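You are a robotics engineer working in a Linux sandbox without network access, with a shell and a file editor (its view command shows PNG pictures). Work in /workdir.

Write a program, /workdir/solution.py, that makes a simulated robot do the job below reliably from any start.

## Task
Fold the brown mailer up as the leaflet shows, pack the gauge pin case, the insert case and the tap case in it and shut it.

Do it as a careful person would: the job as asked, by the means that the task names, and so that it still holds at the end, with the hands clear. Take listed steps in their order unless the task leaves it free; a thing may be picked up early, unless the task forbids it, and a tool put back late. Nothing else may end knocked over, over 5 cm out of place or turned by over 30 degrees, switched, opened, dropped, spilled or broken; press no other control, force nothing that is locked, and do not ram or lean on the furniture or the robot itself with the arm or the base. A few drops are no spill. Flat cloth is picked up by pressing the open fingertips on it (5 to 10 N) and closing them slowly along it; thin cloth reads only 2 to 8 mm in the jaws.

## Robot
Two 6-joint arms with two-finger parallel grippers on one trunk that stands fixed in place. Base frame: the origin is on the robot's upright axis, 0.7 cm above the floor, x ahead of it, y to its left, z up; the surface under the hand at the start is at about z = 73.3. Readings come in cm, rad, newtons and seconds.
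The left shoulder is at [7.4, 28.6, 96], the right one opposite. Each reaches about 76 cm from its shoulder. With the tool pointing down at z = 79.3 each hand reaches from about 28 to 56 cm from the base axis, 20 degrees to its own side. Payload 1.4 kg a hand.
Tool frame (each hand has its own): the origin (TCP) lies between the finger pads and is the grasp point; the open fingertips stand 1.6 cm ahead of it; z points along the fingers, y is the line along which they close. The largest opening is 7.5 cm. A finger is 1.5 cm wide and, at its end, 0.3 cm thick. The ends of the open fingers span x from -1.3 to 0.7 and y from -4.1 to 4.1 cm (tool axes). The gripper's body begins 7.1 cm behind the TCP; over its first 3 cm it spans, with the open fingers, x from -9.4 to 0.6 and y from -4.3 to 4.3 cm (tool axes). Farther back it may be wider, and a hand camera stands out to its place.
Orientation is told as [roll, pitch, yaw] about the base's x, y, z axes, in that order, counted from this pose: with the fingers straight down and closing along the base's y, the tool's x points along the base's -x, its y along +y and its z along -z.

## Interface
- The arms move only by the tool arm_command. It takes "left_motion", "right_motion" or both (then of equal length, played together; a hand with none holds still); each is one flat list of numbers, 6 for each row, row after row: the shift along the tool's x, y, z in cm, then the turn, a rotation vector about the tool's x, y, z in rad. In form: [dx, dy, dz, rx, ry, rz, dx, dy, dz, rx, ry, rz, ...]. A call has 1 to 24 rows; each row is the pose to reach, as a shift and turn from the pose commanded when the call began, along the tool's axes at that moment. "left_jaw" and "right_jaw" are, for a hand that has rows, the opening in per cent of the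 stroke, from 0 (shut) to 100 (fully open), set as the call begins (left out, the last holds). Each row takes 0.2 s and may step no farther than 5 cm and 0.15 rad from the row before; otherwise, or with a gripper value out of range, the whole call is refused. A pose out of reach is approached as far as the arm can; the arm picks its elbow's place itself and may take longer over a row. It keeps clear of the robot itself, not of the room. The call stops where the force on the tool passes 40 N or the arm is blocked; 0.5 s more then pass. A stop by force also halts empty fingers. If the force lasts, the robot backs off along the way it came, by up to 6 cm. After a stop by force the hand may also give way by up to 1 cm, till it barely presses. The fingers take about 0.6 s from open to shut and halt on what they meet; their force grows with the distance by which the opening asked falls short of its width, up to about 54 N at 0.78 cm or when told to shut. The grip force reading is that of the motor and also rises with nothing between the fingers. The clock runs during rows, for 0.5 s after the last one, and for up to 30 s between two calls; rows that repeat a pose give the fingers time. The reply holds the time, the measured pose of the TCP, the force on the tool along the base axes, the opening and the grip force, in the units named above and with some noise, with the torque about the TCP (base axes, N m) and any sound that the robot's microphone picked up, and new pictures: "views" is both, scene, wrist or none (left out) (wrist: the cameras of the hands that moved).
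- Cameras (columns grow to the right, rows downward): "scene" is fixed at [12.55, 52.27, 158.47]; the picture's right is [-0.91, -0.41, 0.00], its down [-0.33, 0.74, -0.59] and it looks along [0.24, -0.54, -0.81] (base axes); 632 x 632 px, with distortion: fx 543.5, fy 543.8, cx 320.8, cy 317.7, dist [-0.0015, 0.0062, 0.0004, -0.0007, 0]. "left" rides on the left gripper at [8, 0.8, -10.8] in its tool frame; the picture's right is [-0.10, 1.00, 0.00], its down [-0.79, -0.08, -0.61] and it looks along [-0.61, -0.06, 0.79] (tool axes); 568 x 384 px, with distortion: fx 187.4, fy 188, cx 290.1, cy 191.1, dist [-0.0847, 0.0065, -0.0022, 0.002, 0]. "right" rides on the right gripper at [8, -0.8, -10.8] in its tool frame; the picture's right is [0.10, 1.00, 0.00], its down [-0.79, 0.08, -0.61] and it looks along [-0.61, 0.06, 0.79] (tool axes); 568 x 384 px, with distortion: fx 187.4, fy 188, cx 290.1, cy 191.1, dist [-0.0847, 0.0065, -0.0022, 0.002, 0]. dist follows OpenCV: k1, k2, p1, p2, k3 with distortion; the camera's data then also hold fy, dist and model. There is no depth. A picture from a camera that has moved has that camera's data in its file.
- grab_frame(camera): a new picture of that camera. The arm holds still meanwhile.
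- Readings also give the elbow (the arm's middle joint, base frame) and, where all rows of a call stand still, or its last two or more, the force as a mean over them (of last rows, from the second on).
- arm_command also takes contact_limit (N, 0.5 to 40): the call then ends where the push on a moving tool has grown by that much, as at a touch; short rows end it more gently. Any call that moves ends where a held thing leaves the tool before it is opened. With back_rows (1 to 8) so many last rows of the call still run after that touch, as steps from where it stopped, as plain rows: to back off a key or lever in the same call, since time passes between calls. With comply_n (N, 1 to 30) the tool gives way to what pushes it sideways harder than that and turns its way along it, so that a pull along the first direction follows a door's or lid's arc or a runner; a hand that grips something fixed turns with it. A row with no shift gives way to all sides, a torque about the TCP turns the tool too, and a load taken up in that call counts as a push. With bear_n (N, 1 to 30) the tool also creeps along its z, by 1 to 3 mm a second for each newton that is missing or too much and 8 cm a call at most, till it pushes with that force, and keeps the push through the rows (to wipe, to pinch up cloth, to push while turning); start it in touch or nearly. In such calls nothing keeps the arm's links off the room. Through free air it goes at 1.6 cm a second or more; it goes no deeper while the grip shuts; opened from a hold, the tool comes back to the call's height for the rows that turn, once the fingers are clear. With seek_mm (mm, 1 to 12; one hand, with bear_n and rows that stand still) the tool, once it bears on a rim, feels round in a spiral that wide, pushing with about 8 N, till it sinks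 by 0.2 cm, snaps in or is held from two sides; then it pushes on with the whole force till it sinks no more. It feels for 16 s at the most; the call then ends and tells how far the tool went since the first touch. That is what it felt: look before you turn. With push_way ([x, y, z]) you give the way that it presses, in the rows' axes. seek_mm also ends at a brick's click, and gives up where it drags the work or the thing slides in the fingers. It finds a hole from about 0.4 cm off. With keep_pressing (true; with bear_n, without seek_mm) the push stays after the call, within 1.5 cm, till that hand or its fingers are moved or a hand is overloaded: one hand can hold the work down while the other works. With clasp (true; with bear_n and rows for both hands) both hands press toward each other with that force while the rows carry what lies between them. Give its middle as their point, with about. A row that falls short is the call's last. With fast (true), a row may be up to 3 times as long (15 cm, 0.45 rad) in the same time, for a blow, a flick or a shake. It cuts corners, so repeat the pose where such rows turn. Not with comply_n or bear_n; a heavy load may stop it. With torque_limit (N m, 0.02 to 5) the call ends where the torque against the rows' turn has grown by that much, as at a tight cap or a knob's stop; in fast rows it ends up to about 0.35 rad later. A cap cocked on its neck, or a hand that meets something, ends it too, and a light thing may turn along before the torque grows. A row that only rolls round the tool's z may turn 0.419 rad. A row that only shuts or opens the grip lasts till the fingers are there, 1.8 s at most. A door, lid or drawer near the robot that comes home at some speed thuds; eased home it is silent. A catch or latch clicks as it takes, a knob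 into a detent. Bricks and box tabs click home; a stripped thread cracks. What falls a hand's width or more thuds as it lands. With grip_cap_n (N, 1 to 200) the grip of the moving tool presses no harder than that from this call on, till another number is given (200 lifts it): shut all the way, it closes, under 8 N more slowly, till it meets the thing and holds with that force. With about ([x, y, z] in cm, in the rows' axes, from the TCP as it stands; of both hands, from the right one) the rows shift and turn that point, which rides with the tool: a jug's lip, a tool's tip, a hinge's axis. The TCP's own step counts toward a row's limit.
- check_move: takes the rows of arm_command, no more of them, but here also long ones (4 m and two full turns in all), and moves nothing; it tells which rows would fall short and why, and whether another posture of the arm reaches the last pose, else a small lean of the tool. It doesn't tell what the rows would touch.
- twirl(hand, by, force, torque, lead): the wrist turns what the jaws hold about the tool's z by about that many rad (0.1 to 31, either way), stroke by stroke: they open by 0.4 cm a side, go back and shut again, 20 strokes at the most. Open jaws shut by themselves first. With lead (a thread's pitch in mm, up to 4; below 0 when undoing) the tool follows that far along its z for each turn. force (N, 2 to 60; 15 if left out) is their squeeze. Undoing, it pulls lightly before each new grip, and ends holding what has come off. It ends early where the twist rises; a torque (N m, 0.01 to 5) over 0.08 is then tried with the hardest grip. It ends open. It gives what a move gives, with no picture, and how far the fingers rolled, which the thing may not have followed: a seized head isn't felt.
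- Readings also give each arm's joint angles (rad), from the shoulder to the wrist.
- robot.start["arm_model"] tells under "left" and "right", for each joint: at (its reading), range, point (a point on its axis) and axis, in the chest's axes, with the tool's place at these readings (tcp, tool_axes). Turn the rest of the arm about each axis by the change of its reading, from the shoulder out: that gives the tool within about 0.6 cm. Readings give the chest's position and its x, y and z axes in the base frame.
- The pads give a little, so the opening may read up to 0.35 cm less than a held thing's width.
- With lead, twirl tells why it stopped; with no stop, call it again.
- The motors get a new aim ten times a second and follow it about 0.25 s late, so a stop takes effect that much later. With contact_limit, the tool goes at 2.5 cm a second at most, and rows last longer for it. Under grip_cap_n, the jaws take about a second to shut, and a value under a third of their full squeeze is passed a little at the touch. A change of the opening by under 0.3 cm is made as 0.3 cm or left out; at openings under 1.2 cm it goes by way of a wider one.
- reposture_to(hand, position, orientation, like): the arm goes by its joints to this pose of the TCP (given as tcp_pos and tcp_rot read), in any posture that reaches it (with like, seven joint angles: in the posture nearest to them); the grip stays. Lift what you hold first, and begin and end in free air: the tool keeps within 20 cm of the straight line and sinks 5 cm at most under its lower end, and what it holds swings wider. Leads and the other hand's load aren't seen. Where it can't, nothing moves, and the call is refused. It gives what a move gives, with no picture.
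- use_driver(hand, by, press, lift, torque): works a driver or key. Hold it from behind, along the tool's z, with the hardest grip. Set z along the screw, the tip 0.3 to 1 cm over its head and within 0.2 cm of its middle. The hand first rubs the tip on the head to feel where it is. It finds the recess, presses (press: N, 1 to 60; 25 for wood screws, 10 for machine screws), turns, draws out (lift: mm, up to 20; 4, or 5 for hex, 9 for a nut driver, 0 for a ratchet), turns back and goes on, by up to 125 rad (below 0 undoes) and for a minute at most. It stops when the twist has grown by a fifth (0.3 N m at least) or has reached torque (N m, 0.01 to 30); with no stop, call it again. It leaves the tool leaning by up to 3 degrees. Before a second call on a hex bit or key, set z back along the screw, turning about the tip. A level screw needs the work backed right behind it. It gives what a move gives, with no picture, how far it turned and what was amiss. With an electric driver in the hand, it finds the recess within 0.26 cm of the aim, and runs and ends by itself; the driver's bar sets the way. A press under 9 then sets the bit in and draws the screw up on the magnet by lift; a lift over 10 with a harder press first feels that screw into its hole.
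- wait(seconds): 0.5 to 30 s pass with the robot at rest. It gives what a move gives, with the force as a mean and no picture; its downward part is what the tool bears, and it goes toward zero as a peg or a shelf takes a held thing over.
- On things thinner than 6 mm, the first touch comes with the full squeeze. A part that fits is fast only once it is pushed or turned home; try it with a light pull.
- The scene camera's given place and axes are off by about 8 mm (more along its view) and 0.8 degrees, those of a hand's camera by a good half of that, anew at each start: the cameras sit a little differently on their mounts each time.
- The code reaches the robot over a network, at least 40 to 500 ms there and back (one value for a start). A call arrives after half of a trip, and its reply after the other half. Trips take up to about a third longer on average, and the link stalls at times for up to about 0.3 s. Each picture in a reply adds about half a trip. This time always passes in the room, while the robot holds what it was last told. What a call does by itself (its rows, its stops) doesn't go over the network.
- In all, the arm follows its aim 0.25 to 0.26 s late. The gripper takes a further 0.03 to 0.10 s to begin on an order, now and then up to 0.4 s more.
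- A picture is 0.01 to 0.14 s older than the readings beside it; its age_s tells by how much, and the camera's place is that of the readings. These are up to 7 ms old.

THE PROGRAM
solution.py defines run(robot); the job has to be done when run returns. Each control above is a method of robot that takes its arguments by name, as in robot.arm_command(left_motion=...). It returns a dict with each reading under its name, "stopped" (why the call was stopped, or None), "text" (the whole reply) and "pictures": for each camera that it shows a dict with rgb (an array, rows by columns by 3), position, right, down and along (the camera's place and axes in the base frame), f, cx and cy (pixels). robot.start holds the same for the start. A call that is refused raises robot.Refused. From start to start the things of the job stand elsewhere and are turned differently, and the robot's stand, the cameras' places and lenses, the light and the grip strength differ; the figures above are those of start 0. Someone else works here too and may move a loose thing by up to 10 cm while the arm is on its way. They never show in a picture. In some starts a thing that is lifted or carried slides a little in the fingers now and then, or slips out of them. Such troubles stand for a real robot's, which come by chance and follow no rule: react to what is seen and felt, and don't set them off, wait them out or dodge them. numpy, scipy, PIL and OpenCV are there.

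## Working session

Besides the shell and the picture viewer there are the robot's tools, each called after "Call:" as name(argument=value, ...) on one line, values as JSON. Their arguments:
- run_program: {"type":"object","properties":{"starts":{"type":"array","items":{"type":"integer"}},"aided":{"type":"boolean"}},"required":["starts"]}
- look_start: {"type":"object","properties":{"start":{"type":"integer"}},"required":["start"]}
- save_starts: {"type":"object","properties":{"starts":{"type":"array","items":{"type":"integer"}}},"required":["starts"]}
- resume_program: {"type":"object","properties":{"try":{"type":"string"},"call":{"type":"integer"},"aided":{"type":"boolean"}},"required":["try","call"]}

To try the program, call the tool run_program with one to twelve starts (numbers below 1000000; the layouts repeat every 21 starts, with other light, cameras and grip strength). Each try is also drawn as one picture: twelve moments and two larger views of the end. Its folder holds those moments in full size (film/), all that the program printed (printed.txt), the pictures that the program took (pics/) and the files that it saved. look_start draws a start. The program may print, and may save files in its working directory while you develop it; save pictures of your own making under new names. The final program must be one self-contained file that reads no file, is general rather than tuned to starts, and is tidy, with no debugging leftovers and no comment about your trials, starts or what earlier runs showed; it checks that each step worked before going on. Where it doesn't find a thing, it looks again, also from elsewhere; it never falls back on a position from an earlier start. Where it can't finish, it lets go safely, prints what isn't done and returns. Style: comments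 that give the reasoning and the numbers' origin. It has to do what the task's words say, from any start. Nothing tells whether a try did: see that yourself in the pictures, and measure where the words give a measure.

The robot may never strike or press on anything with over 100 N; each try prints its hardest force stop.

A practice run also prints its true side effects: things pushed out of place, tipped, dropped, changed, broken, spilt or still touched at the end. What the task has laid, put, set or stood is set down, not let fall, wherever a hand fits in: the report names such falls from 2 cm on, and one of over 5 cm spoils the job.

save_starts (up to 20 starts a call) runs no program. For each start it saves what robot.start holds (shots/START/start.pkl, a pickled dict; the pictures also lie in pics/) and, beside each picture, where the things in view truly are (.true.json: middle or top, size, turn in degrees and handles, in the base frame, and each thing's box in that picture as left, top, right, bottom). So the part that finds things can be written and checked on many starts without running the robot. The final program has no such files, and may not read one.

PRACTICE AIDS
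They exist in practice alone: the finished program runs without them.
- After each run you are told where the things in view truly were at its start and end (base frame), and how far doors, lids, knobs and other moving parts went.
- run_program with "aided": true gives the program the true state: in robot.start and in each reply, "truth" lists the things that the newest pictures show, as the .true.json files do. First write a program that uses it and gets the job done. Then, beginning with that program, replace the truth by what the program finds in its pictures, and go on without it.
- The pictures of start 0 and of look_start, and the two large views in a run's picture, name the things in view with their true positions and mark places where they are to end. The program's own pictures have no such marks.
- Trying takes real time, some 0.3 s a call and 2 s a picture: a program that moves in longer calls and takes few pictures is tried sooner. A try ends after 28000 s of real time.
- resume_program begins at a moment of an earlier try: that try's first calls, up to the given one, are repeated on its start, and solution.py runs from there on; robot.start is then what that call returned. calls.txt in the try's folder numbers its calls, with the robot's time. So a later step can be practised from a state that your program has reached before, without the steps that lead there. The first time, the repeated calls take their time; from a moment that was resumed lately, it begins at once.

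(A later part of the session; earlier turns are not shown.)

Call:
run_program(starts=[113,114,116,117,118,119,120,121], aided=true)

```text
start 113: the program ran to its end; ended at 1505 s after 890 calls; force stops 0; side effects: none; picture: runs/064_start113/film.png
truly, at the start (base frame, cm): brown mailer middle [50.5, 20.1, 74.2], turned 149.0 degrees; gauge pin case middle [54.7, -11.8, 74.9], turned 59.0 degrees; brown mailer inside top [50.3, 19.7, 74.4], turned 149.0 degrees; insert case middle [41.1, 57.1, 74.9], turned -113.0 degrees; tap case middle [43.3, -17.5, 74.9], turned -109.0 degrees; brown mailer right inner wall middle [34.1, 30.1, 74.2], turned to 0.0 degrees (shut 90.0, open 0.0); brown mailer right wall top middle [36.8, 28.4, 74.2], turned to 0.0 degrees (shut 90.0, open 0.0); brown mailer right outer wall middle [39.6, 26.7, 74.2], turned to -0.0 degrees (shut 90.0, open 0.0); brown mailer right back ear middle [36.1, 19.3, 74.2], turned to 0.0 degrees (shut 90.0, open 0.0); brown mailer right front ear middle [44.6, 33.2, 74.2], turned to -0.0 degrees (shut 90.0, open 0.0); brown mailer tuck flap middle [37.8, -0.6, 74.2], turned to -0.0 degrees (shut 90.0, open 0.0); brown mailer right lid wing middle [32.6, 11.6, 74.2], turned to 0.0 degrees (shut 90.0, open 0.0); brown mailer lid middle [41.9, 6.0, 74.2], turned to -0.0 degrees (shut 90.0, open 0.0); brown mailer back wall middle [46.1, 13.0, 74.2], turned to -0.0 degrees (shut 90.0, open 0.0); brown mailer front wall middle [54.8, 27.1, 74.2], turned to 0.0 degrees (shut 90.0, open 0.0); brown mailer left lid wing middle [51.1, 0.4, 74.2], turned to 0.0 degrees (shut 90.0, open 0.0)
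truly, at the end (base frame, cm): brown mailer right wall top middle [41.4, -20.0, 80.1], turned to 87.8 degrees (shut 90.0, open 0.0); brown mailer lid middle [41.6, -10.4, 79.8], turned to 91.2 degrees (shut 90.0, open 0.0); brown mailer right lid wing middle [41.5, -19.1, 77.7], turned to 91.2 degrees (shut 90.0, open 0.0); brown mailer right outer wall middle [41.4, -20.3, 77.2], turned to 89.5 degrees (shut 90.0, open 0.0); brown mailer front wall middle [36.1, -10.3, 77.1], turned to 89.1 degrees (shut 90.0, open 0.0); brown mailer tuck flap middle [36.4, -10.3, 77.0], turned to 88.4 degrees (shut 90.0, open 0.0); brown mailer back wall middle [46.9, -10.6, 77.2], turned to 91.3 degrees (shut 90.0, open 0.0); brown mailer left wall top middle [41.8, -0.9, 80.1], turned to 87.3 degrees (shut 90.0, open 0.0); brown mailer left inner wall middle [41.8, -1.3, 77.2], turned to 92.0 degrees (shut 90.0, open 0.0); brown mailer left outer wall middle [41.8, -0.6, 77.2], turned to 89.5 degrees (shut 90.0, open 0.0)
truly, parts that move: brown mailer right inner wall turns from 90 (shut) to 0 (open) degrees: 0 at the start, 0 to 98 on the way, 91.5 at the end; brown mailer right wall top turns from 90 (shut) to 0 (open) degrees: 0 at the start, 0 to 98.7 on the way, 87.8 at the end; brown mailer right outer wall turns from 90 (shut) to 0 (open) degrees: -0 at the start, -0 to 90.5 on the way, 89.5 at the end; brown mailer right back ear turns from 90 (shut) to 0 (open) degrees: 0 at the start, -27.6 to 160.4 on the way, 89.5 at the end; brown mailer right front ear turns from 90 (shut) to 0 (open) degrees: -0 at the start, -48.8 to 150.7 on the way, 89.5 at the end; brown mailer tuck flap turns from 90 (shut) to 0 (open) degrees: -0 at the start, -14.1 to 129.7 on the way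, 88.4 at the end; brown mailer right lid wing turns from 90 (shut) to 0 (open) degrees: 0 at the start, -21.9 to 156.7 on the way, 91.2 at the end; brown mailer lid turns from 90 (shut) to 0 (open) degrees: -0 at the start, -25.6 to 91.2 on the way, 91.2 at the end

start 114: the program ran to its end; ended at 1703 s after 835 calls; force stops 0; side effects: none; picture: runs/064_start114/film.png
truly, at the start (base frame, cm): brown mailer middle [35.7, -3.8, 74.7], turned -139.0 degrees; gauge pin case middle [27.0, -37.4, 75.4], turned -74.0 degrees; brown mailer inside top [36.0, -4.1, 74.9], turned -139.0 degrees; insert case middle [43.9, 30.7, 75.4], turned -101.0 degrees; tap case middle [43.0, -36.8, 75.4], turned 102.0 degrees; brown mailer right back ear middle [32.1, -17.7, 74.7], turned to 0.0 degrees (shut 90.0, open 0.0); brown mailer front wall middle [30.3, 2.5, 74.7], turned to 0.0 degrees (shut 90.0, open 0.0); brown mailer right lid wing middle [38.3, -23.4, 74.7], turned to 0.0 degrees (shut 90.0, open 0.0); brown mailer right outer wall middle [26.0, -12.1, 74.7], turned to -0.0 degrees (shut 90.0, open 0.0); brown mailer right wall top middle [23.6, -14.2, 74.7], turned to 0.0 degrees (shut 90.0, open 0.0); brown mailer right front ear middle [21.4, -5.4, 74.7], turned to -0.0 degrees (shut 90.0, open 0.0); brown mailer right inner wall middle [21.2, -16.3, 74.7], turned to 0.0 degrees (shut 90.0, open 0.0); brown mailer left front ear middle [39.4, 10.1, 74.7], turned to -0.0 degrees (shut 90.0, open 0.0); brown mailer back wall middle [41.1, -10.1, 74.7], turned to -0.0 degrees (shut 90.0, open 0.0); brown mailer lid middle [46.4, -16.3, 74.7], turned to -0.0 degrees (shut 90.0, open 0.0); brown mailer tuck flap middle [51.5, -22.2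, 74.7], turned to -0.0 degrees (shut 90.0, open 0.0)
truly, at the end (base frame, cm): brown mailer middle [38.8, 6.4, 74.7], turned -51.0 degrees; brown mailer left wall top middle [32.8, 13.8, 80.6], turned to 88.2 degrees (shut 90.0, open 0.0); brown mailer left lid wing middle [33.4, 13.1, 78.2], turned to 91.8 degrees (shut 90.0, open 0.0); brown mailer left outer wall middle [32.6, 14.1, 77.7], turned to 89.5 degrees (shut 90.0, open 0.0); brown mailer left inner wall middle [33.1, 13.5, 77.7], turned to 91.1 degrees (shut 90.0, open 0.0); brown mailer lid middle [38.8, 6.4, 80.3], turned to 91.2 degrees (shut 90.0, open 0.0); brown mailer back wall middle [42.9, 9.7, 77.7], turned to 91.3 degrees (shut 90.0, open 0.0); brown mailer front wall middle [34.5, 3.0, 77.6], turned to 89.1 degrees (shut 90.0, open 0.0); brown mailer right wall top middle [44.7, -1.1, 80.6], turned to 88.1 degrees (shut 90.0, open 0.0); brown mailer right inner wall middle [44.5, -0.8, 77.7], turned to 91.2 degrees (shut 90.0, open 0.0); brown mailer right outer wall middle [44.9, -1.3, 77.7], turned to 89.5 degrees (shut 90.0, open 0.0); leaflet middle [75.6, -22.0, 87.9], turned -117.0 degrees
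truly, parts that move: brown mailer right back ear turns from 90 (shut) to 0 (open) degrees: 0 at the start, -40.9 to 152.3 on the way, 89.5 at the end; brown mailer front wall turns from 90 (shut) to 0 (open) degrees: 0 at the start, 0 to 153.1 on the way, 89.1 at the end; brown mailer right lid wing turns from 90 (shut) to 0 (open) degrees: 0 at the start, -30.8 to 156.7 on the way, 91.5 at the end; brown mailer right outer wall turns from 90 (shut) to 0 (open) degrees: -0 at the start, -0 to 90.5 on the way, 89.5 at the end; brown mailer right wall top turns from 90 (shut) to 0 (open) degrees: 0 at the start, 0 to 99.3 on the way, 88.1 at the end; brown mailer right front ear turns from 90 (shut) to 0 (open) degrees: -0 at the start, -47.3 to 149.6 on the way, 89.5 at the end; brown mailer right inner wall turns from 90 (shut) to 0 (open) degrees: 0 at the start, 0 to 92.8 on the way, 91.2 at the end; brown mailer left front ear turns from 90 (shut) to 0 (open) degrees: -0 at the start, -47.3 to 154.9 on the way, 89.5 at the end

start 116: the program ran to its end; ended at 1697 s after 910 calls; force stops 0; side effects: none; picture: runs/064_start116/film.png
truly, at the start (base frame, cm): brown mailer middle [47.9, 13.6, 74.1], turned 150.0 degrees; gauge pin case middle [54.0, -28.4, 74.8], turned -70.0 degrees; brown mailer inside top [47.7, 13.3, 74.3], turned 150.0 degrees; insert case middle [52.8, 32.0, 74.8], turned -22.0 degrees; tap case middle [68.4, -26.4, 74.8], turned -64.0 degrees; brown mailer tuck flap middle [35.7, -7.2, 74.1], turned to -0.0 degrees (shut 90.0, open 0.0); brown mailer lid middle [39.6, -0.5, 74.1], turned to -0.0 degrees (shut 90.0, open 0.0); brown mailer right lid wing middle [30.2, 4.9, 74.1], turned to 0.0 degrees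 (shut 90.0, open 0.0); brown mailer left lid wing middle [48.9, -6.1, 74.1], turned to 0.0 degrees (shut 90.0, open 0.0); brown mailer right back ear middle [33.6, 12.6, 74.1], turned to 0.0 degrees (shut 90.0, open 0.0); brown mailer right inner wall middle [31.4, 23.3, 74.1], turned to 0.0 degrees (shut 90.0, open 0.0); brown mailer right wall top middle [34.1, 21.7, 74.1], turned to 0.0 degrees (shut 90.0, open 0.0); brown mailer right outer wall middle [36.9, 20.1, 74.1], turned to -0.0 degrees (shut 90.0, open 0.0); brown mailer back wall middle [43.7, 6.5, 74.1], turned to -0.0 degrees (shut 90.0, open 0.0); brown mailer right front ear middle [41.8, 26.7, 74.1], turned to -0.0 degrees (shut 90.0, open 0.0); brown mailer left back ear middle [54.0, 0.6, 74.1], turned to 0.0 degrees (shut 90.0, open 0.0)
truly, at the end (base frame, cm): brown mailer right wall top middle [39.7, -11.9, 80.0], turned to 87.2 degrees (shut 90.0, open 0.0); brown mailer right lid wing middle [40.4, -11.5, 77.6], turned to 90.1 degrees (shut 90.0, open 0.0); brown mailer right outer wall middle [39.4, -12.0, 77.1], turned to 89.5 degrees (shut 90.0, open 0.0); brown mailer lid middle [47.9, -7.1, 79.7], turned to 91.4 degrees (shut 90.0, open 0.0); brown mailer back wall middle [50.6, -11.7, 77.0], turned to 91.2 degrees (shut 90.0, open 0.0); brown mailer front wall middle [45.2, -2.4, 77.0], turned to 89.3 degrees (shut 90.0, open 0.0); brown mailer left wall top middle [56.1, -2.3, 80.0], turned to 86.0 degrees (shut 90.0, open 0.0); brown mailer left inner wall middle [55.8, -2.5, 77.1], turned to 93.3 degrees (shut 90.0, open 0.0); brown mailer left outer wall middle [56.4, -2.1, 77.1], turned to 89.5 degrees (shut 90.0, open 0.0)
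truly, parts that move: brown mailer tuck flap turns from 90 (shut) to 0 (open) degrees: -0 at the start, -14.3 to 122.2 on the way, 88.2 at the end; brown mailer lid turns from 90 (shut) to 0 (open) degrees: -0 at the start, -22.7 to 91.4 on the way, 91.4 at the end; brown mailer right lid wing turns from 90 (shut) to 0 (open) degrees: 0 at the start, -21.5 to 156.1 on the way, 90.1 at the end; brown mailer left lid wing turns from 90 (shut) to 0 (open) degrees: 0 at the start, 0 to 155.6 on the way, 89.5 at the end; brown mailer right back ear turns from 90 (shut) to 0 (open) degrees: 0 at the start, -26.5 to 152.9 on the way, 89.5 at the end; brown mailer right inner wall turns from 90 (shut) to 0 (open) degrees: 0 at the start, 0 to 97.5 on the way, 92.1 at the end; brown mailer right wall top turns from 90 (shut) to 0 (open) degrees: 0 at the start, 0 to 99 on the way, 87.2 at the end; brown mailer right outer wall turns from 90 (shut) to 0 (open) degrees: -0 at the start, -0 to 90.5 on the way, 89.5 at the end

start 117: the program ran to its end; ended at 1651 s after 865 calls; force stops 0; side effects: none; picture: runs/064_start117/film.png
truly, at the start (base frame, cm): brown mailer middle [45.6, 0.8, 74.1], turned -14.0 degrees; gauge pin case middle [36.5, -23.0, 74.8], turned 122.0 degrees; brown mailer inside top [45.7, 1.2, 74.3], turned -14.0 degrees; insert case middle [35.8, 40.5, 74.8], turned -132.0 degrees; tap case middle [28.6, -14.3, 74.8], turned -86.0 degrees; brown mailer left front ear middle [32.1, -4.2, 74.1], turned to -0.0 degrees (shut 90.0, open 0.0); brown mailer left lid wing middle [39.2, 19.5, 74.1], turned to 0.0 degrees (shut 90.0, open 0.0); brown mailer left back ear middle [36.1, 11.6, 74.1], turned to 0.0 degrees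 (shut 90.0, open 0.0); brown mailer front wall middle [43.5, -7.2, 74.1], turned to 0.0 degrees (shut 90.0, open 0.0); brown mailer left outer wall middle [33.2, 3.9, 74.1], turned to -0.0 degrees (shut 90.0, open 0.0); brown mailer left wall top middle [30.1, 4.7, 74.1], turned to 0.0 degrees (shut 90.0, open 0.0); brown mailer left inner wall middle [27.0, 5.5, 74.1], turned to 0.0 degrees (shut 90.0, open 0.0); brown mailer lid middle [49.6, 16.7, 74.1], turned to -0.0 degrees (shut 90.0, open 0.0); brown mailer back wall middle [47.6, 8.9, 74.1], turned to -0.0 degrees (shut 90.0, open 0.0); brown mailer tuck flap middle [51.6, 24.3, 74.1], turned to -0.0 degrees (shut 90.0, open 0.0); brown mailer right front ear middle [55.1, -10.0, 74.1], turned to -0.0 degrees (shut 90.0, open 0.0)
truly, at the end (base frame, cm): brown mailer right wall top middle [32.1, -15.0, 79.9], turned to 87.9 degrees (shut 90.0, open 0.0); brown mailer right lid wing middle [32.6, -14.3, 77.9], turned to 90.3 degrees (shut 90.0, open 0.0); brown mailer right outer wall middle [31.9, -15.2, 77.1], turned to 89.5 degrees (shut 90.0, open 0.0); brown mailer right inner wall middle [32.3, -14.7, 77.1], turned to 91.4 degrees (shut 90.0, open 0.0); brown mailer lid middle [38.1, -7.6, 80.0], turned to 87.4 degrees (shut 90.0, open 0.0); brown mailer back wall middle [42.2, -11.0, 77.0], turned to 91.3 degrees (shut 90.0, open 0.0); brown mailer tuck flap middle [34.1, -4.3, 77.6], turned to 92.1 degrees (shut 90.0, open 0.0); brown mailer front wall middle [33.9, -4.2, 77.0], turned to 89.1 degrees (shut 90.0, open 0.0); brown mailer left wall top middle [44.2, -0.2, 80.0], turned to 86.6 degrees (shut 90.0, open 0.0); brown mailer left lid wing middle [43.6, -0.8, 77.9], turned to 90.5 degrees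 (shut 90.0, open 0.0); brown mailer left outer wall middle [44.4, 0.0, 77.1], turned to 89.5 degrees (shut 90.0, open 0.0)
truly, parts that move: brown mailer left front ear turns from 90 (shut) to 0 (open) degrees: -0 at the start, -49.3 to 146.2 on the way, 89.5 at the end; brown mailer left lid wing turns from 90 (shut) to 0 (open) degrees: 0 at the start, -18.5 to 156.1 on the way, 90.5 at the end; brown mailer left back ear turns from 90 (shut) to 0 (open) degrees: 0 at the start, -27 to 151.1 on the way, 89.5 at the end; brown mailer front wall turns from 90 (shut) to 0 (open) degrees: 0 at the start, 0 to 153.7 on the way, 89.1 at the end; brown mailer left outer wall turns from 90 (shut) to 0 (open) degrees: -0 at the start, -0 to 90.4 on the way, 89.5 at the end; brown mailer left wall top turns from 90 (shut) to 0 (open) degrees: 0 at the start, 0 to 99.1 on the way, 86.6 at the end; brown mailer left inner wall turns from 90 (shut) to 0 (open) degrees: 0 at the start, 0 to 95.2 on the way, 92.7 at the end; brown mailer lid turns from 90 (shut) to 0 (open) degrees: -0 at the start, -38.1 to 87.4 on the way, 87.4 at the end

start 118: the program ran to its end; ended at 1571 s after 874 calls; force stops 0; side effects: none; picture: runs/064_start118/film.png
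truly, at the start (base frame, cm): brown mailer middle [26.9, -3.8, 74.2], turned -104.0 degrees; gauge pin case middle [28.2, -38.1, 74.9], turned -34.0 degrees; brown mailer inside top [27.2, -3.9, 74.4], turned -104.0 degrees; insert case middle [31.1, 24.7, 74.9], turned 56.0 degrees; tap case middle [40.4, -43.2, 74.9], turned -41.0 degrees; brown mailer front wall middle [18.8, -1.8, 74.2], turned to 0.0 degrees (shut 90.0, open 0.0); brown mailer back wall middle [34.9, -5.8, 74.2], turned to -0.0 degrees (shut 90.0, open 0.0); brown mailer left outer wall middle [29.9, 8.5, 74.2], turned to -0.0 degrees (shut 90.0, open 0.0); brown mailer left front ear middle [21.8, 9.6, 74.2], turned to -0.0 degrees (shut 90.0, open 0.0); brown mailer left back ear middle [37.6, 5.7, 74.2], turned to 0.0 degrees (shut 90.0, open 0.0); brown mailer left wall top middle [30.7, 11.7, 74.2], turned to 0.0 degrees (shut 90.0, open 0.0); brown mailer right outer wall middle [23.8, -16.2, 74.2], turned to -0.0 degrees (shut 90.0, open 0.0); brown mailer right front ear middle [16.1, -13.4, 74.2], turned to -0.0 degrees (shut 90.0, open 0.0); brown mailer right back ear middle [31.9, -17.3, 74.2], turned to 0.0 degrees (shut 90.0, open 0.0); brown mailer lid middle [42.8, -7.8, 74.2], turned to -0.0 degrees (shut 90.0, open 0.0); brown mailer left inner wall middle [31.5, 14.8, 74.2], turned to 0.0 degrees (shut 90.0, open 0.0)
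truly, at the end (base frame, cm): brown mailer middle [38.6, 8.1, 74.2], turned -48.0 degrees; brown mailer left wall top middle [32.2, 15.1, 80.1], turned to 86.8 degrees (shut 90.0, open 0.0); brown mailer left lid wing middle [32.8, 14.4, 77.9], turned to 91.8 degrees (shut 90.0, open 0.0); brown mailer lid middle [38.6, 8.1, 80.0], turned to 88.8 degrees (shut 90.0, open 0.0); brown mailer left inner wall middle [32.5, 14.8, 77.2], turned to 92.4 degrees (shut 90.0, open 0.0); brown mailer left outer wall middle [32.0, 15.4, 77.2], turned to 89.5 degrees (shut 90.0, open 0.0); brown mailer back wall middle [42.5, 11.6, 77.1], turned to 91.3 degrees (shut 90.0, open 0.0); brown mailer tuck flap middle [34.8, 4.6, 77.4], turned to 90.8 degrees (shut 90.0, open 0.0); brown mailer front wall middle [34.5, 4.4, 77.1], turned to 89.1 degrees (shut 90.0, open 0.0); brown mailer right wall top middle [45.0, 1.0, 80.1], turned to 86.5 degrees (shut 90.0, open 0.0); brown mailer right lid wing middle [44.4, 1.6, 77.9], turned to 90.7 degrees (shut 90.0, open 0.0); brown mailer right inner wall middle [44.7, 1.3, 77.2], turned to 92.8 degrees (shut 90.0, open 0.0); brown mailer right outer wall middle [45.2, 0.8, 77.2], turned to 89.5 degrees (shut 90.0, open 0.0); leaflet middle [76.3, -8.3, 87.3], turned -74.0 degrees
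truly, parts that move: brown mailer front wall turns from 90 (shut) to 0 (open) degrees: 0 at the start, 0 to 150.6 on the way, 89.1 at the end; brown mailer back wall turns from 90 (shut) to 0 (open) degrees: -0 at the start, -0 to 150.1 on the way, 91.3 at the end; brown mailer left outer wall turns from 90 (shut) to 0 (open) degrees: -0 at the start, -0 to 90.5 on the way, 89.5 at the end; brown mailer left front ear turns from 90 (shut) to 0 (open) degrees: -0 at the start, -37.6 to 151 on the way, 89.5 at the end; brown mailer left back ear turns from 90 (shut) to 0 (open) degrees: 0 at the start, -18.8 to 149.2 on the way, 89.5 at the end; brown mailer left wall top turns from 90 (shut) to 0 (open) degrees: 0 at the start, -0.1 to 99.2 on the way, 86.8 at the end; brown mailer right outer wall turns from 90 (shut) to 0 (open) degrees: -0 at the start, -0 to 90.5 on the way, 89.5 at the end; brown mailer right front ear turns from 90 (shut) to 0 (open) degrees: -0 at the start, -37.6 to 151.4 on the way, 89.5 at the end

start 119: the program ran to its end; ended at 1653 s after 854 calls; force stops 0; side effects: none; picture: runs/064_start119/film.png
truly, at the start (base frame, cm): brown mailer middle [46.9, -3.1, 74.6], turned -109.0 degrees; gauge pin case middle [39.8, -37.7, 75.3], turned 148.0 degrees; brown mailer inside top [47.3, -3.3, 74.8], turned -109.0 degrees; insert case middle [55.3, 27.9, 75.3], turned -166.0 degrees; tap case middle [50.8, -49.3, 75.3], turned 100.0 degrees; brown mailer right inner wall middle [40.6, -21.2, 74.6], turned to 0.0 degrees (shut 90.0, open 0.0); brown mailer right wall top middle [41.6, -18.2, 74.6], turned to 0.0 degrees (shut 90.0, open 0.0); brown mailer right front ear middle [35.3, -11.6, 74.6],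 turned to -0.0 degrees (shut 90.0, open 0.0); brown mailer right outer wall middle [42.7, -15.2, 74.6], turned to -0.0 degrees (shut 90.0, open 0.0); brown mailer right back ear middle [50.7, -17.0, 74.6], turned to 0.0 degrees (shut 90.0, open 0.0); brown mailer front wall middle [39.1, -0.4, 74.6], turned to 0.0 degrees (shut 90.0, open 0.0); brown mailer right lid wing middle [58.9, -18.8, 74.6], turned to 0.0 degrees (shut 90.0, open 0.0); brown mailer back wall middle [54.8, -5.9, 74.6], turned to -0.0 degrees (shut 90.0, open 0.0); brown mailer left front ear middle [43.1, 10.8, 74.6], turned to -0.0 degrees (shut 90.0, open 0.0); brown mailer left inner wall middle [53.2, 15.0, 74.6], turned to 0.0 degrees (shut 90.0, open 0.0); brown mailer left wall top middle [52.2, 12.0, 74.6], turned to 0.0 degrees (shut 90.0, open 0.0)
truly, at the end (base frame, cm): brown mailer right wall top middle [41.0, -21.4, 80.4], turned to 85.9 degrees (shut 90.0, open 0.0); brown mailer lid middle [41.8, -11.9, 80.2], turned to 91.3 degrees (shut 90.0, open 0.0); brown mailer right lid wing middle [41.1, -20.6, 78.1], turned to 89.0 degrees (shut 90.0, open 0.0); brown mailer right inner wall middle [41.0, -21.0, 77.6], turned to 93.4 degrees (shut 90.0, open 0.0); brown mailer right outer wall middle [41.0, -21.7, 77.5], turned to 89.5 degrees (shut 90.0, open 0.0); brown mailer front wall middle [36.3, -11.5, 77.5], turned to 89.2 degrees (shut 90.0, open 0.0); brown mailer back wall middle [47.1, -12.3, 77.5], turned to 91.2 degrees (shut 90.0, open 0.0); brown mailer left wall top middle [42.5, -2.4, 80.4], turned to 86.0 degrees (shut 90.0, open 0.0); brown mailer left inner wall middle [42.4, -2.8, 77.6], turned to 93.3 degrees (shut 90.0, open 0.0); brown mailer left outer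 wall middle [42.5, -2.1, 77.5], turned to 89.5 degrees (shut 90.0, open 0.0)
truly, parts that move: brown mailer right inner wall turns from 90 (shut) to 0 (open) degrees: 0 at the start, 0 to 95.3 on the way, 93.4 at the end; brown mailer right wall top turns from 90 (shut) to 0 (open) degrees: 0 at the start, 0 to 99 on the way, 85.9 at the end; brown mailer right front ear turns from 90 (shut) to 0 (open) degrees: -0 at the start, -46 to 147.5 on the way, 89.5 at the end; brown mailer right outer wall turns from 90 (shut) to 0 (open) degrees: -0 at the start, -0 to 90.5 on the way, 89.5 at the end; brown mailer right back ear turns from 90 (shut) to 0 (open) degrees: 0 at the start, -24 to 150.4 on the way, 89.5 at the end; brown mailer front wall turns from 90 (shut) to 0 (open) degrees: 0 at the start, 0 to 152.8 on the way, 89.2 at the end; brown mailer right lid wing turns from 90 (shut) to 0 (open) degrees: 0 at the start, -14.6 to 156.5 on the way, 89 at the end; brown mailer back wall turns from 90 (shut) to 0 (open) degrees: -0 at the start, -0 to 147.4 on the way, 91.2 at the end

start 120: the program ran to its end; ended at 1709 s after 926 calls; force stops 0; side effects: none; picture: runs/064_start120/film.png
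truly, at the start (base frame, cm): brown mailer middle [40.2, 11.8, 74.8], turned -53.0 degrees; gauge pin case middle [44.2, -20.1, 75.5], turned -37.0 degrees; brown mailer inside top [40.6, 12.1, 74.9], turned -53.0 degrees; insert case middle [47.8, 54.9, 75.4], turned 158.0 degrees; tap case middle [48.0, -11.5, 75.4], turned -2.0 degrees; brown mailer left outer wall middle [32.6, 22.0, 74.8], turned to -0.0 degrees (shut 90.0, open 0.0); brown mailer left wall top middle [30.6, 24.6, 74.8], turned to 0.0 degrees (shut 90.0, open 0.0); brown mailer left inner wall middle [28.7, 27.2, 74.8], turned to 0.0 degrees (shut 90.0, open 0.0); brown mailer left back ear middle [39.6, 26.2, 74.8], turned to 0.0 degrees (shut 90.0, open 0.0); brown mailer left front ear middle [26.6, 16.4, 74.8], turned to -0.0 degrees (shut 90.0, open 0.0); brown mailer back wall middle [46.9, 16.8, 74.8], turned to -0.0 degrees (shut 90.0, open 0.0); brown mailer left lid wing middle [46.9, 30.4, 74.8], turned to 0.0 degrees (shut 90.0, open 0.0); brown mailer front wall middle [33.6, 6.9, 74.8], turned to 0.0 degrees (shut 90.0, open 0.0); brown mailer right front ear middle [40.8, -2.5, 74.8], turned to -0.0 degrees (shut 90.0, open 0.0); brown mailer lid middle [53.4, 21.7, 74.8], turned to -0.0 degrees (shut 90.0, open 0.0); brown mailer right outer wall middle [47.9, 1.7, 74.8], turned to -0.0 degrees (shut 90.0, open 0.0)
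truly, at the end (base frame, cm): brown mailer right wall top middle [37.9, -17.5, 80.6], turned to 86.8 degrees (shut 90.0, open 0.0); brown mailer right lid wing middle [37.9, -16.7, 78.2], turned to 91.2 degrees (shut 90.0, open 0.0); brown mailer right outer wall middle [37.9, -17.9, 77.7], turned to 89.5 degrees (shut 90.0, open 0.0); brown mailer right inner wall middle [37.9, -17.1, 77.8], turned to 92.5 degrees (shut 90.0, open 0.0); brown mailer lid middle [37.6, -8.0, 80.3], turned to 91.2 degrees (shut 90.0, open 0.0); brown mailer left wall top middle [37.3, 1.5, 80.6], turned to 84.8 degrees (shut 90.0, open 0.0); brown mailer front wall middle [32.1, -8.2, 77.6], turned to 89.1 degrees (shut 90.0, open 0.0); brown mailer tuck flap middle [32.4, -8.2, 77.5], turned to 88.3 degrees (shut 90.0, open 0.0); brown mailer left outer wall middle [37.3, 1.8, 77.7], turned to 89.5 degrees (shut 90.0, open 0.0); brown mailer left inner wall middle [37.3, 1.1, 77.8], turned to 94.4 degrees (shut 90.0, open 0.0)
truly, parts that move: brown mailer left outer wall turns from 90 (shut) to 0 (open) degrees: -0 at the start, -0 to 90.5 on the way, 89.5 at the end; brown mailer left wall top turns from 90 (shut) to 0 (open) degrees: 0 at the start, -0.1 to 99.1 on the way, 84.8 at the end; brown mailer left inner wall turns from 90 (shut) to 0 (open) degrees: 0 at the start, 0 to 101 on the way, 94.4 at the end; brown mailer left back ear turns from 90 (shut) to 0 (open) degrees: 0 at the start, -25.2 to 152.7 on the way, 89.5 at the end; brown mailer left front ear turns from 90 (shut) to 0 (open) degrees: -0 at the start, -40.9 to 150.3 on the way, 89.5 at the end; brown mailer back wall turns from 90 (shut) to 0 (open) degrees: -0 at the start, -0 to 147.3 on the way,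 91.3 at the end; brown mailer left lid wing turns from 90 (shut) to 0 (open) degrees: 0 at the start, -14.7 to 157.1 on the way, 89 at the end; brown mailer front wall turns from 90 (shut) to 0 (open) degrees: 0 at the start, 0 to 151.4 on the way, 89.1 at the end

start 121: the program ran to its end; ended at 1649 s after 923 calls; force stops 0; side effects: none; picture: runs/064_start121/film.png
truly, at the start (base frame, cm): brown mailer middle [38.7, 11.0, 73.6], turned 24.0 degrees; gauge pin case middle [41.4, -38.1, 74.3], turned 131.0 degrees; brown mailer inside top [38.5, 11.4, 73.7], turned 24.0 degrees; insert case middle [34.1, 46.2, 74.2], turned 170.0 degrees; tap case middle [56.9, -16.7, 74.2], turned 12.0 degrees; brown mailer left front ear middle [31.1, -1.2, 73.6], turned to -0.0 degrees (shut 90.0, open 0.0); brown mailer left lid wing middle [22.2, 21.8, 73.6], turned to 0.0 degrees (shut 90.0, open 0.0); brown mailer left back ear middle [24.6, 13.8, 73.6], turned to 0.0 degrees (shut 90.0, open 0.0); brown mailer back wall middle [35.4, 18.6, 73.6], turned to -0.0 degrees (shut 90.0, open 0.0); brown mailer lid middle [32.1, 26.1, 73.6], turned to -0.0 degrees (shut 90.0, open 0.0); brown mailer left wall top middle [24.0, 4.6, 73.6], turned to -0.0 degrees (shut 90.0, open 0.0); brown mailer left inner wall middle [21.1, 3.4, 73.6], turned to -0.0 degrees (shut 90.0, open 0.0); brown mailer left outer wall middle [27.0, 5.9, 73.6], turned to -0.0 degrees (shut 90.0, open 0.0); brown mailer front wall middle [42.0, 3.4, 73.6], turned to 0.0 degrees (shut 90.0, open 0.0); brown mailer tuck flap middle [29.0, 33.2, 73.6], turned to -0.0 degrees (shut 90.0, open 0.0); brown mailer right lid wing middle [42.0, 30.5, 73.6], turned to 0.0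 degrees (shut 90.0, open 0.0)
truly, at the end (base frame, cm): brown mailer left wall top middle [32.7, 6.8, 79.4], turned to 86.9 degrees (shut 90.0, open 0.0); brown mailer right wall top middle [41.6, -10.0, 79.4], turned to 89.4 degrees (shut 90.0, open 0.0); brown mailer left lid wing middle [33.2, 6.1, 77.0], turned to 90.4 degrees (shut 90.0, open 0.0); brown mailer left outer wall middle [32.6, 7.1, 76.5], turned to 89.5 degrees (shut 90.0, open 0.0); brown mailer left inner wall middle [32.9, 6.5, 76.6], turned to 92.4 degrees (shut 90.0, open 0.0); brown mailer right lid wing middle [41.3, -9.2, 77.0], turned to 91.1 degrees (shut 90.0, open 0.0); brown mailer right outer wall middle [41.7, -10.3, 76.5], turned to 89.5 degrees (shut 90.0, open 0.0); brown mailer right inner wall middle [41.4, -9.7, 76.5], turned to 89.8 degrees (shut 90.0, open 0.0); brown mailer lid middle [37.2, -1.6, 79.1], turned to 91.4 degrees (shut 90.0, open 0.0); brown mailer front wall middle [32.3, -4.1, 76.5], turned to 89.3 degrees (shut 90.0, open 0.0); brown mailer back wall middle [41.9, 0.9, 76.5], turned to 91.1 degrees (shut 90.0, open 0.0)
truly, parts that move: brown mailer left front ear turns from 90 (shut) to 0 (open) degrees: -0 at the start, -46.6 to 149 on the way, 89.5 at the end; brown mailer left lid wing turns from 90 (shut) to 0 (open) degrees: 0 at the start, -20.8 to 155.9 on the way, 90.4 at the end; brown mailer left back ear turns from 90 (shut) to 0 (open) degrees: 0 at the start, -26.6 to 150.8 on the way, 89.5 at the end; brown mailer back wall turns from 90 (shut) to 0 (open) degrees: -0 at the start, -0 to 147.8 on the way, 91.1 at the end; brown mailer lid turns from 90 (shut) to 0 (open) degrees: -0 at the start, -37.5 to 91.4 on the way, 91.4 at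 the end; brown mailer left wall top turns from 90 (shut) to 0 (open) degrees: -0 at the start, -0 to 98.9 on the way, 86.9 at the end; brown mailer left inner wall turns from 90 (shut) to 0 (open) degrees: -0 at the start, -0.1 to 94.2 on the way, 92.4 at the end; brown mailer left outer wall turns from 90 (shut) to 0 (open) degrees: -0 at the start, -0 to 90.5 on the way, 89.5 at the end
```

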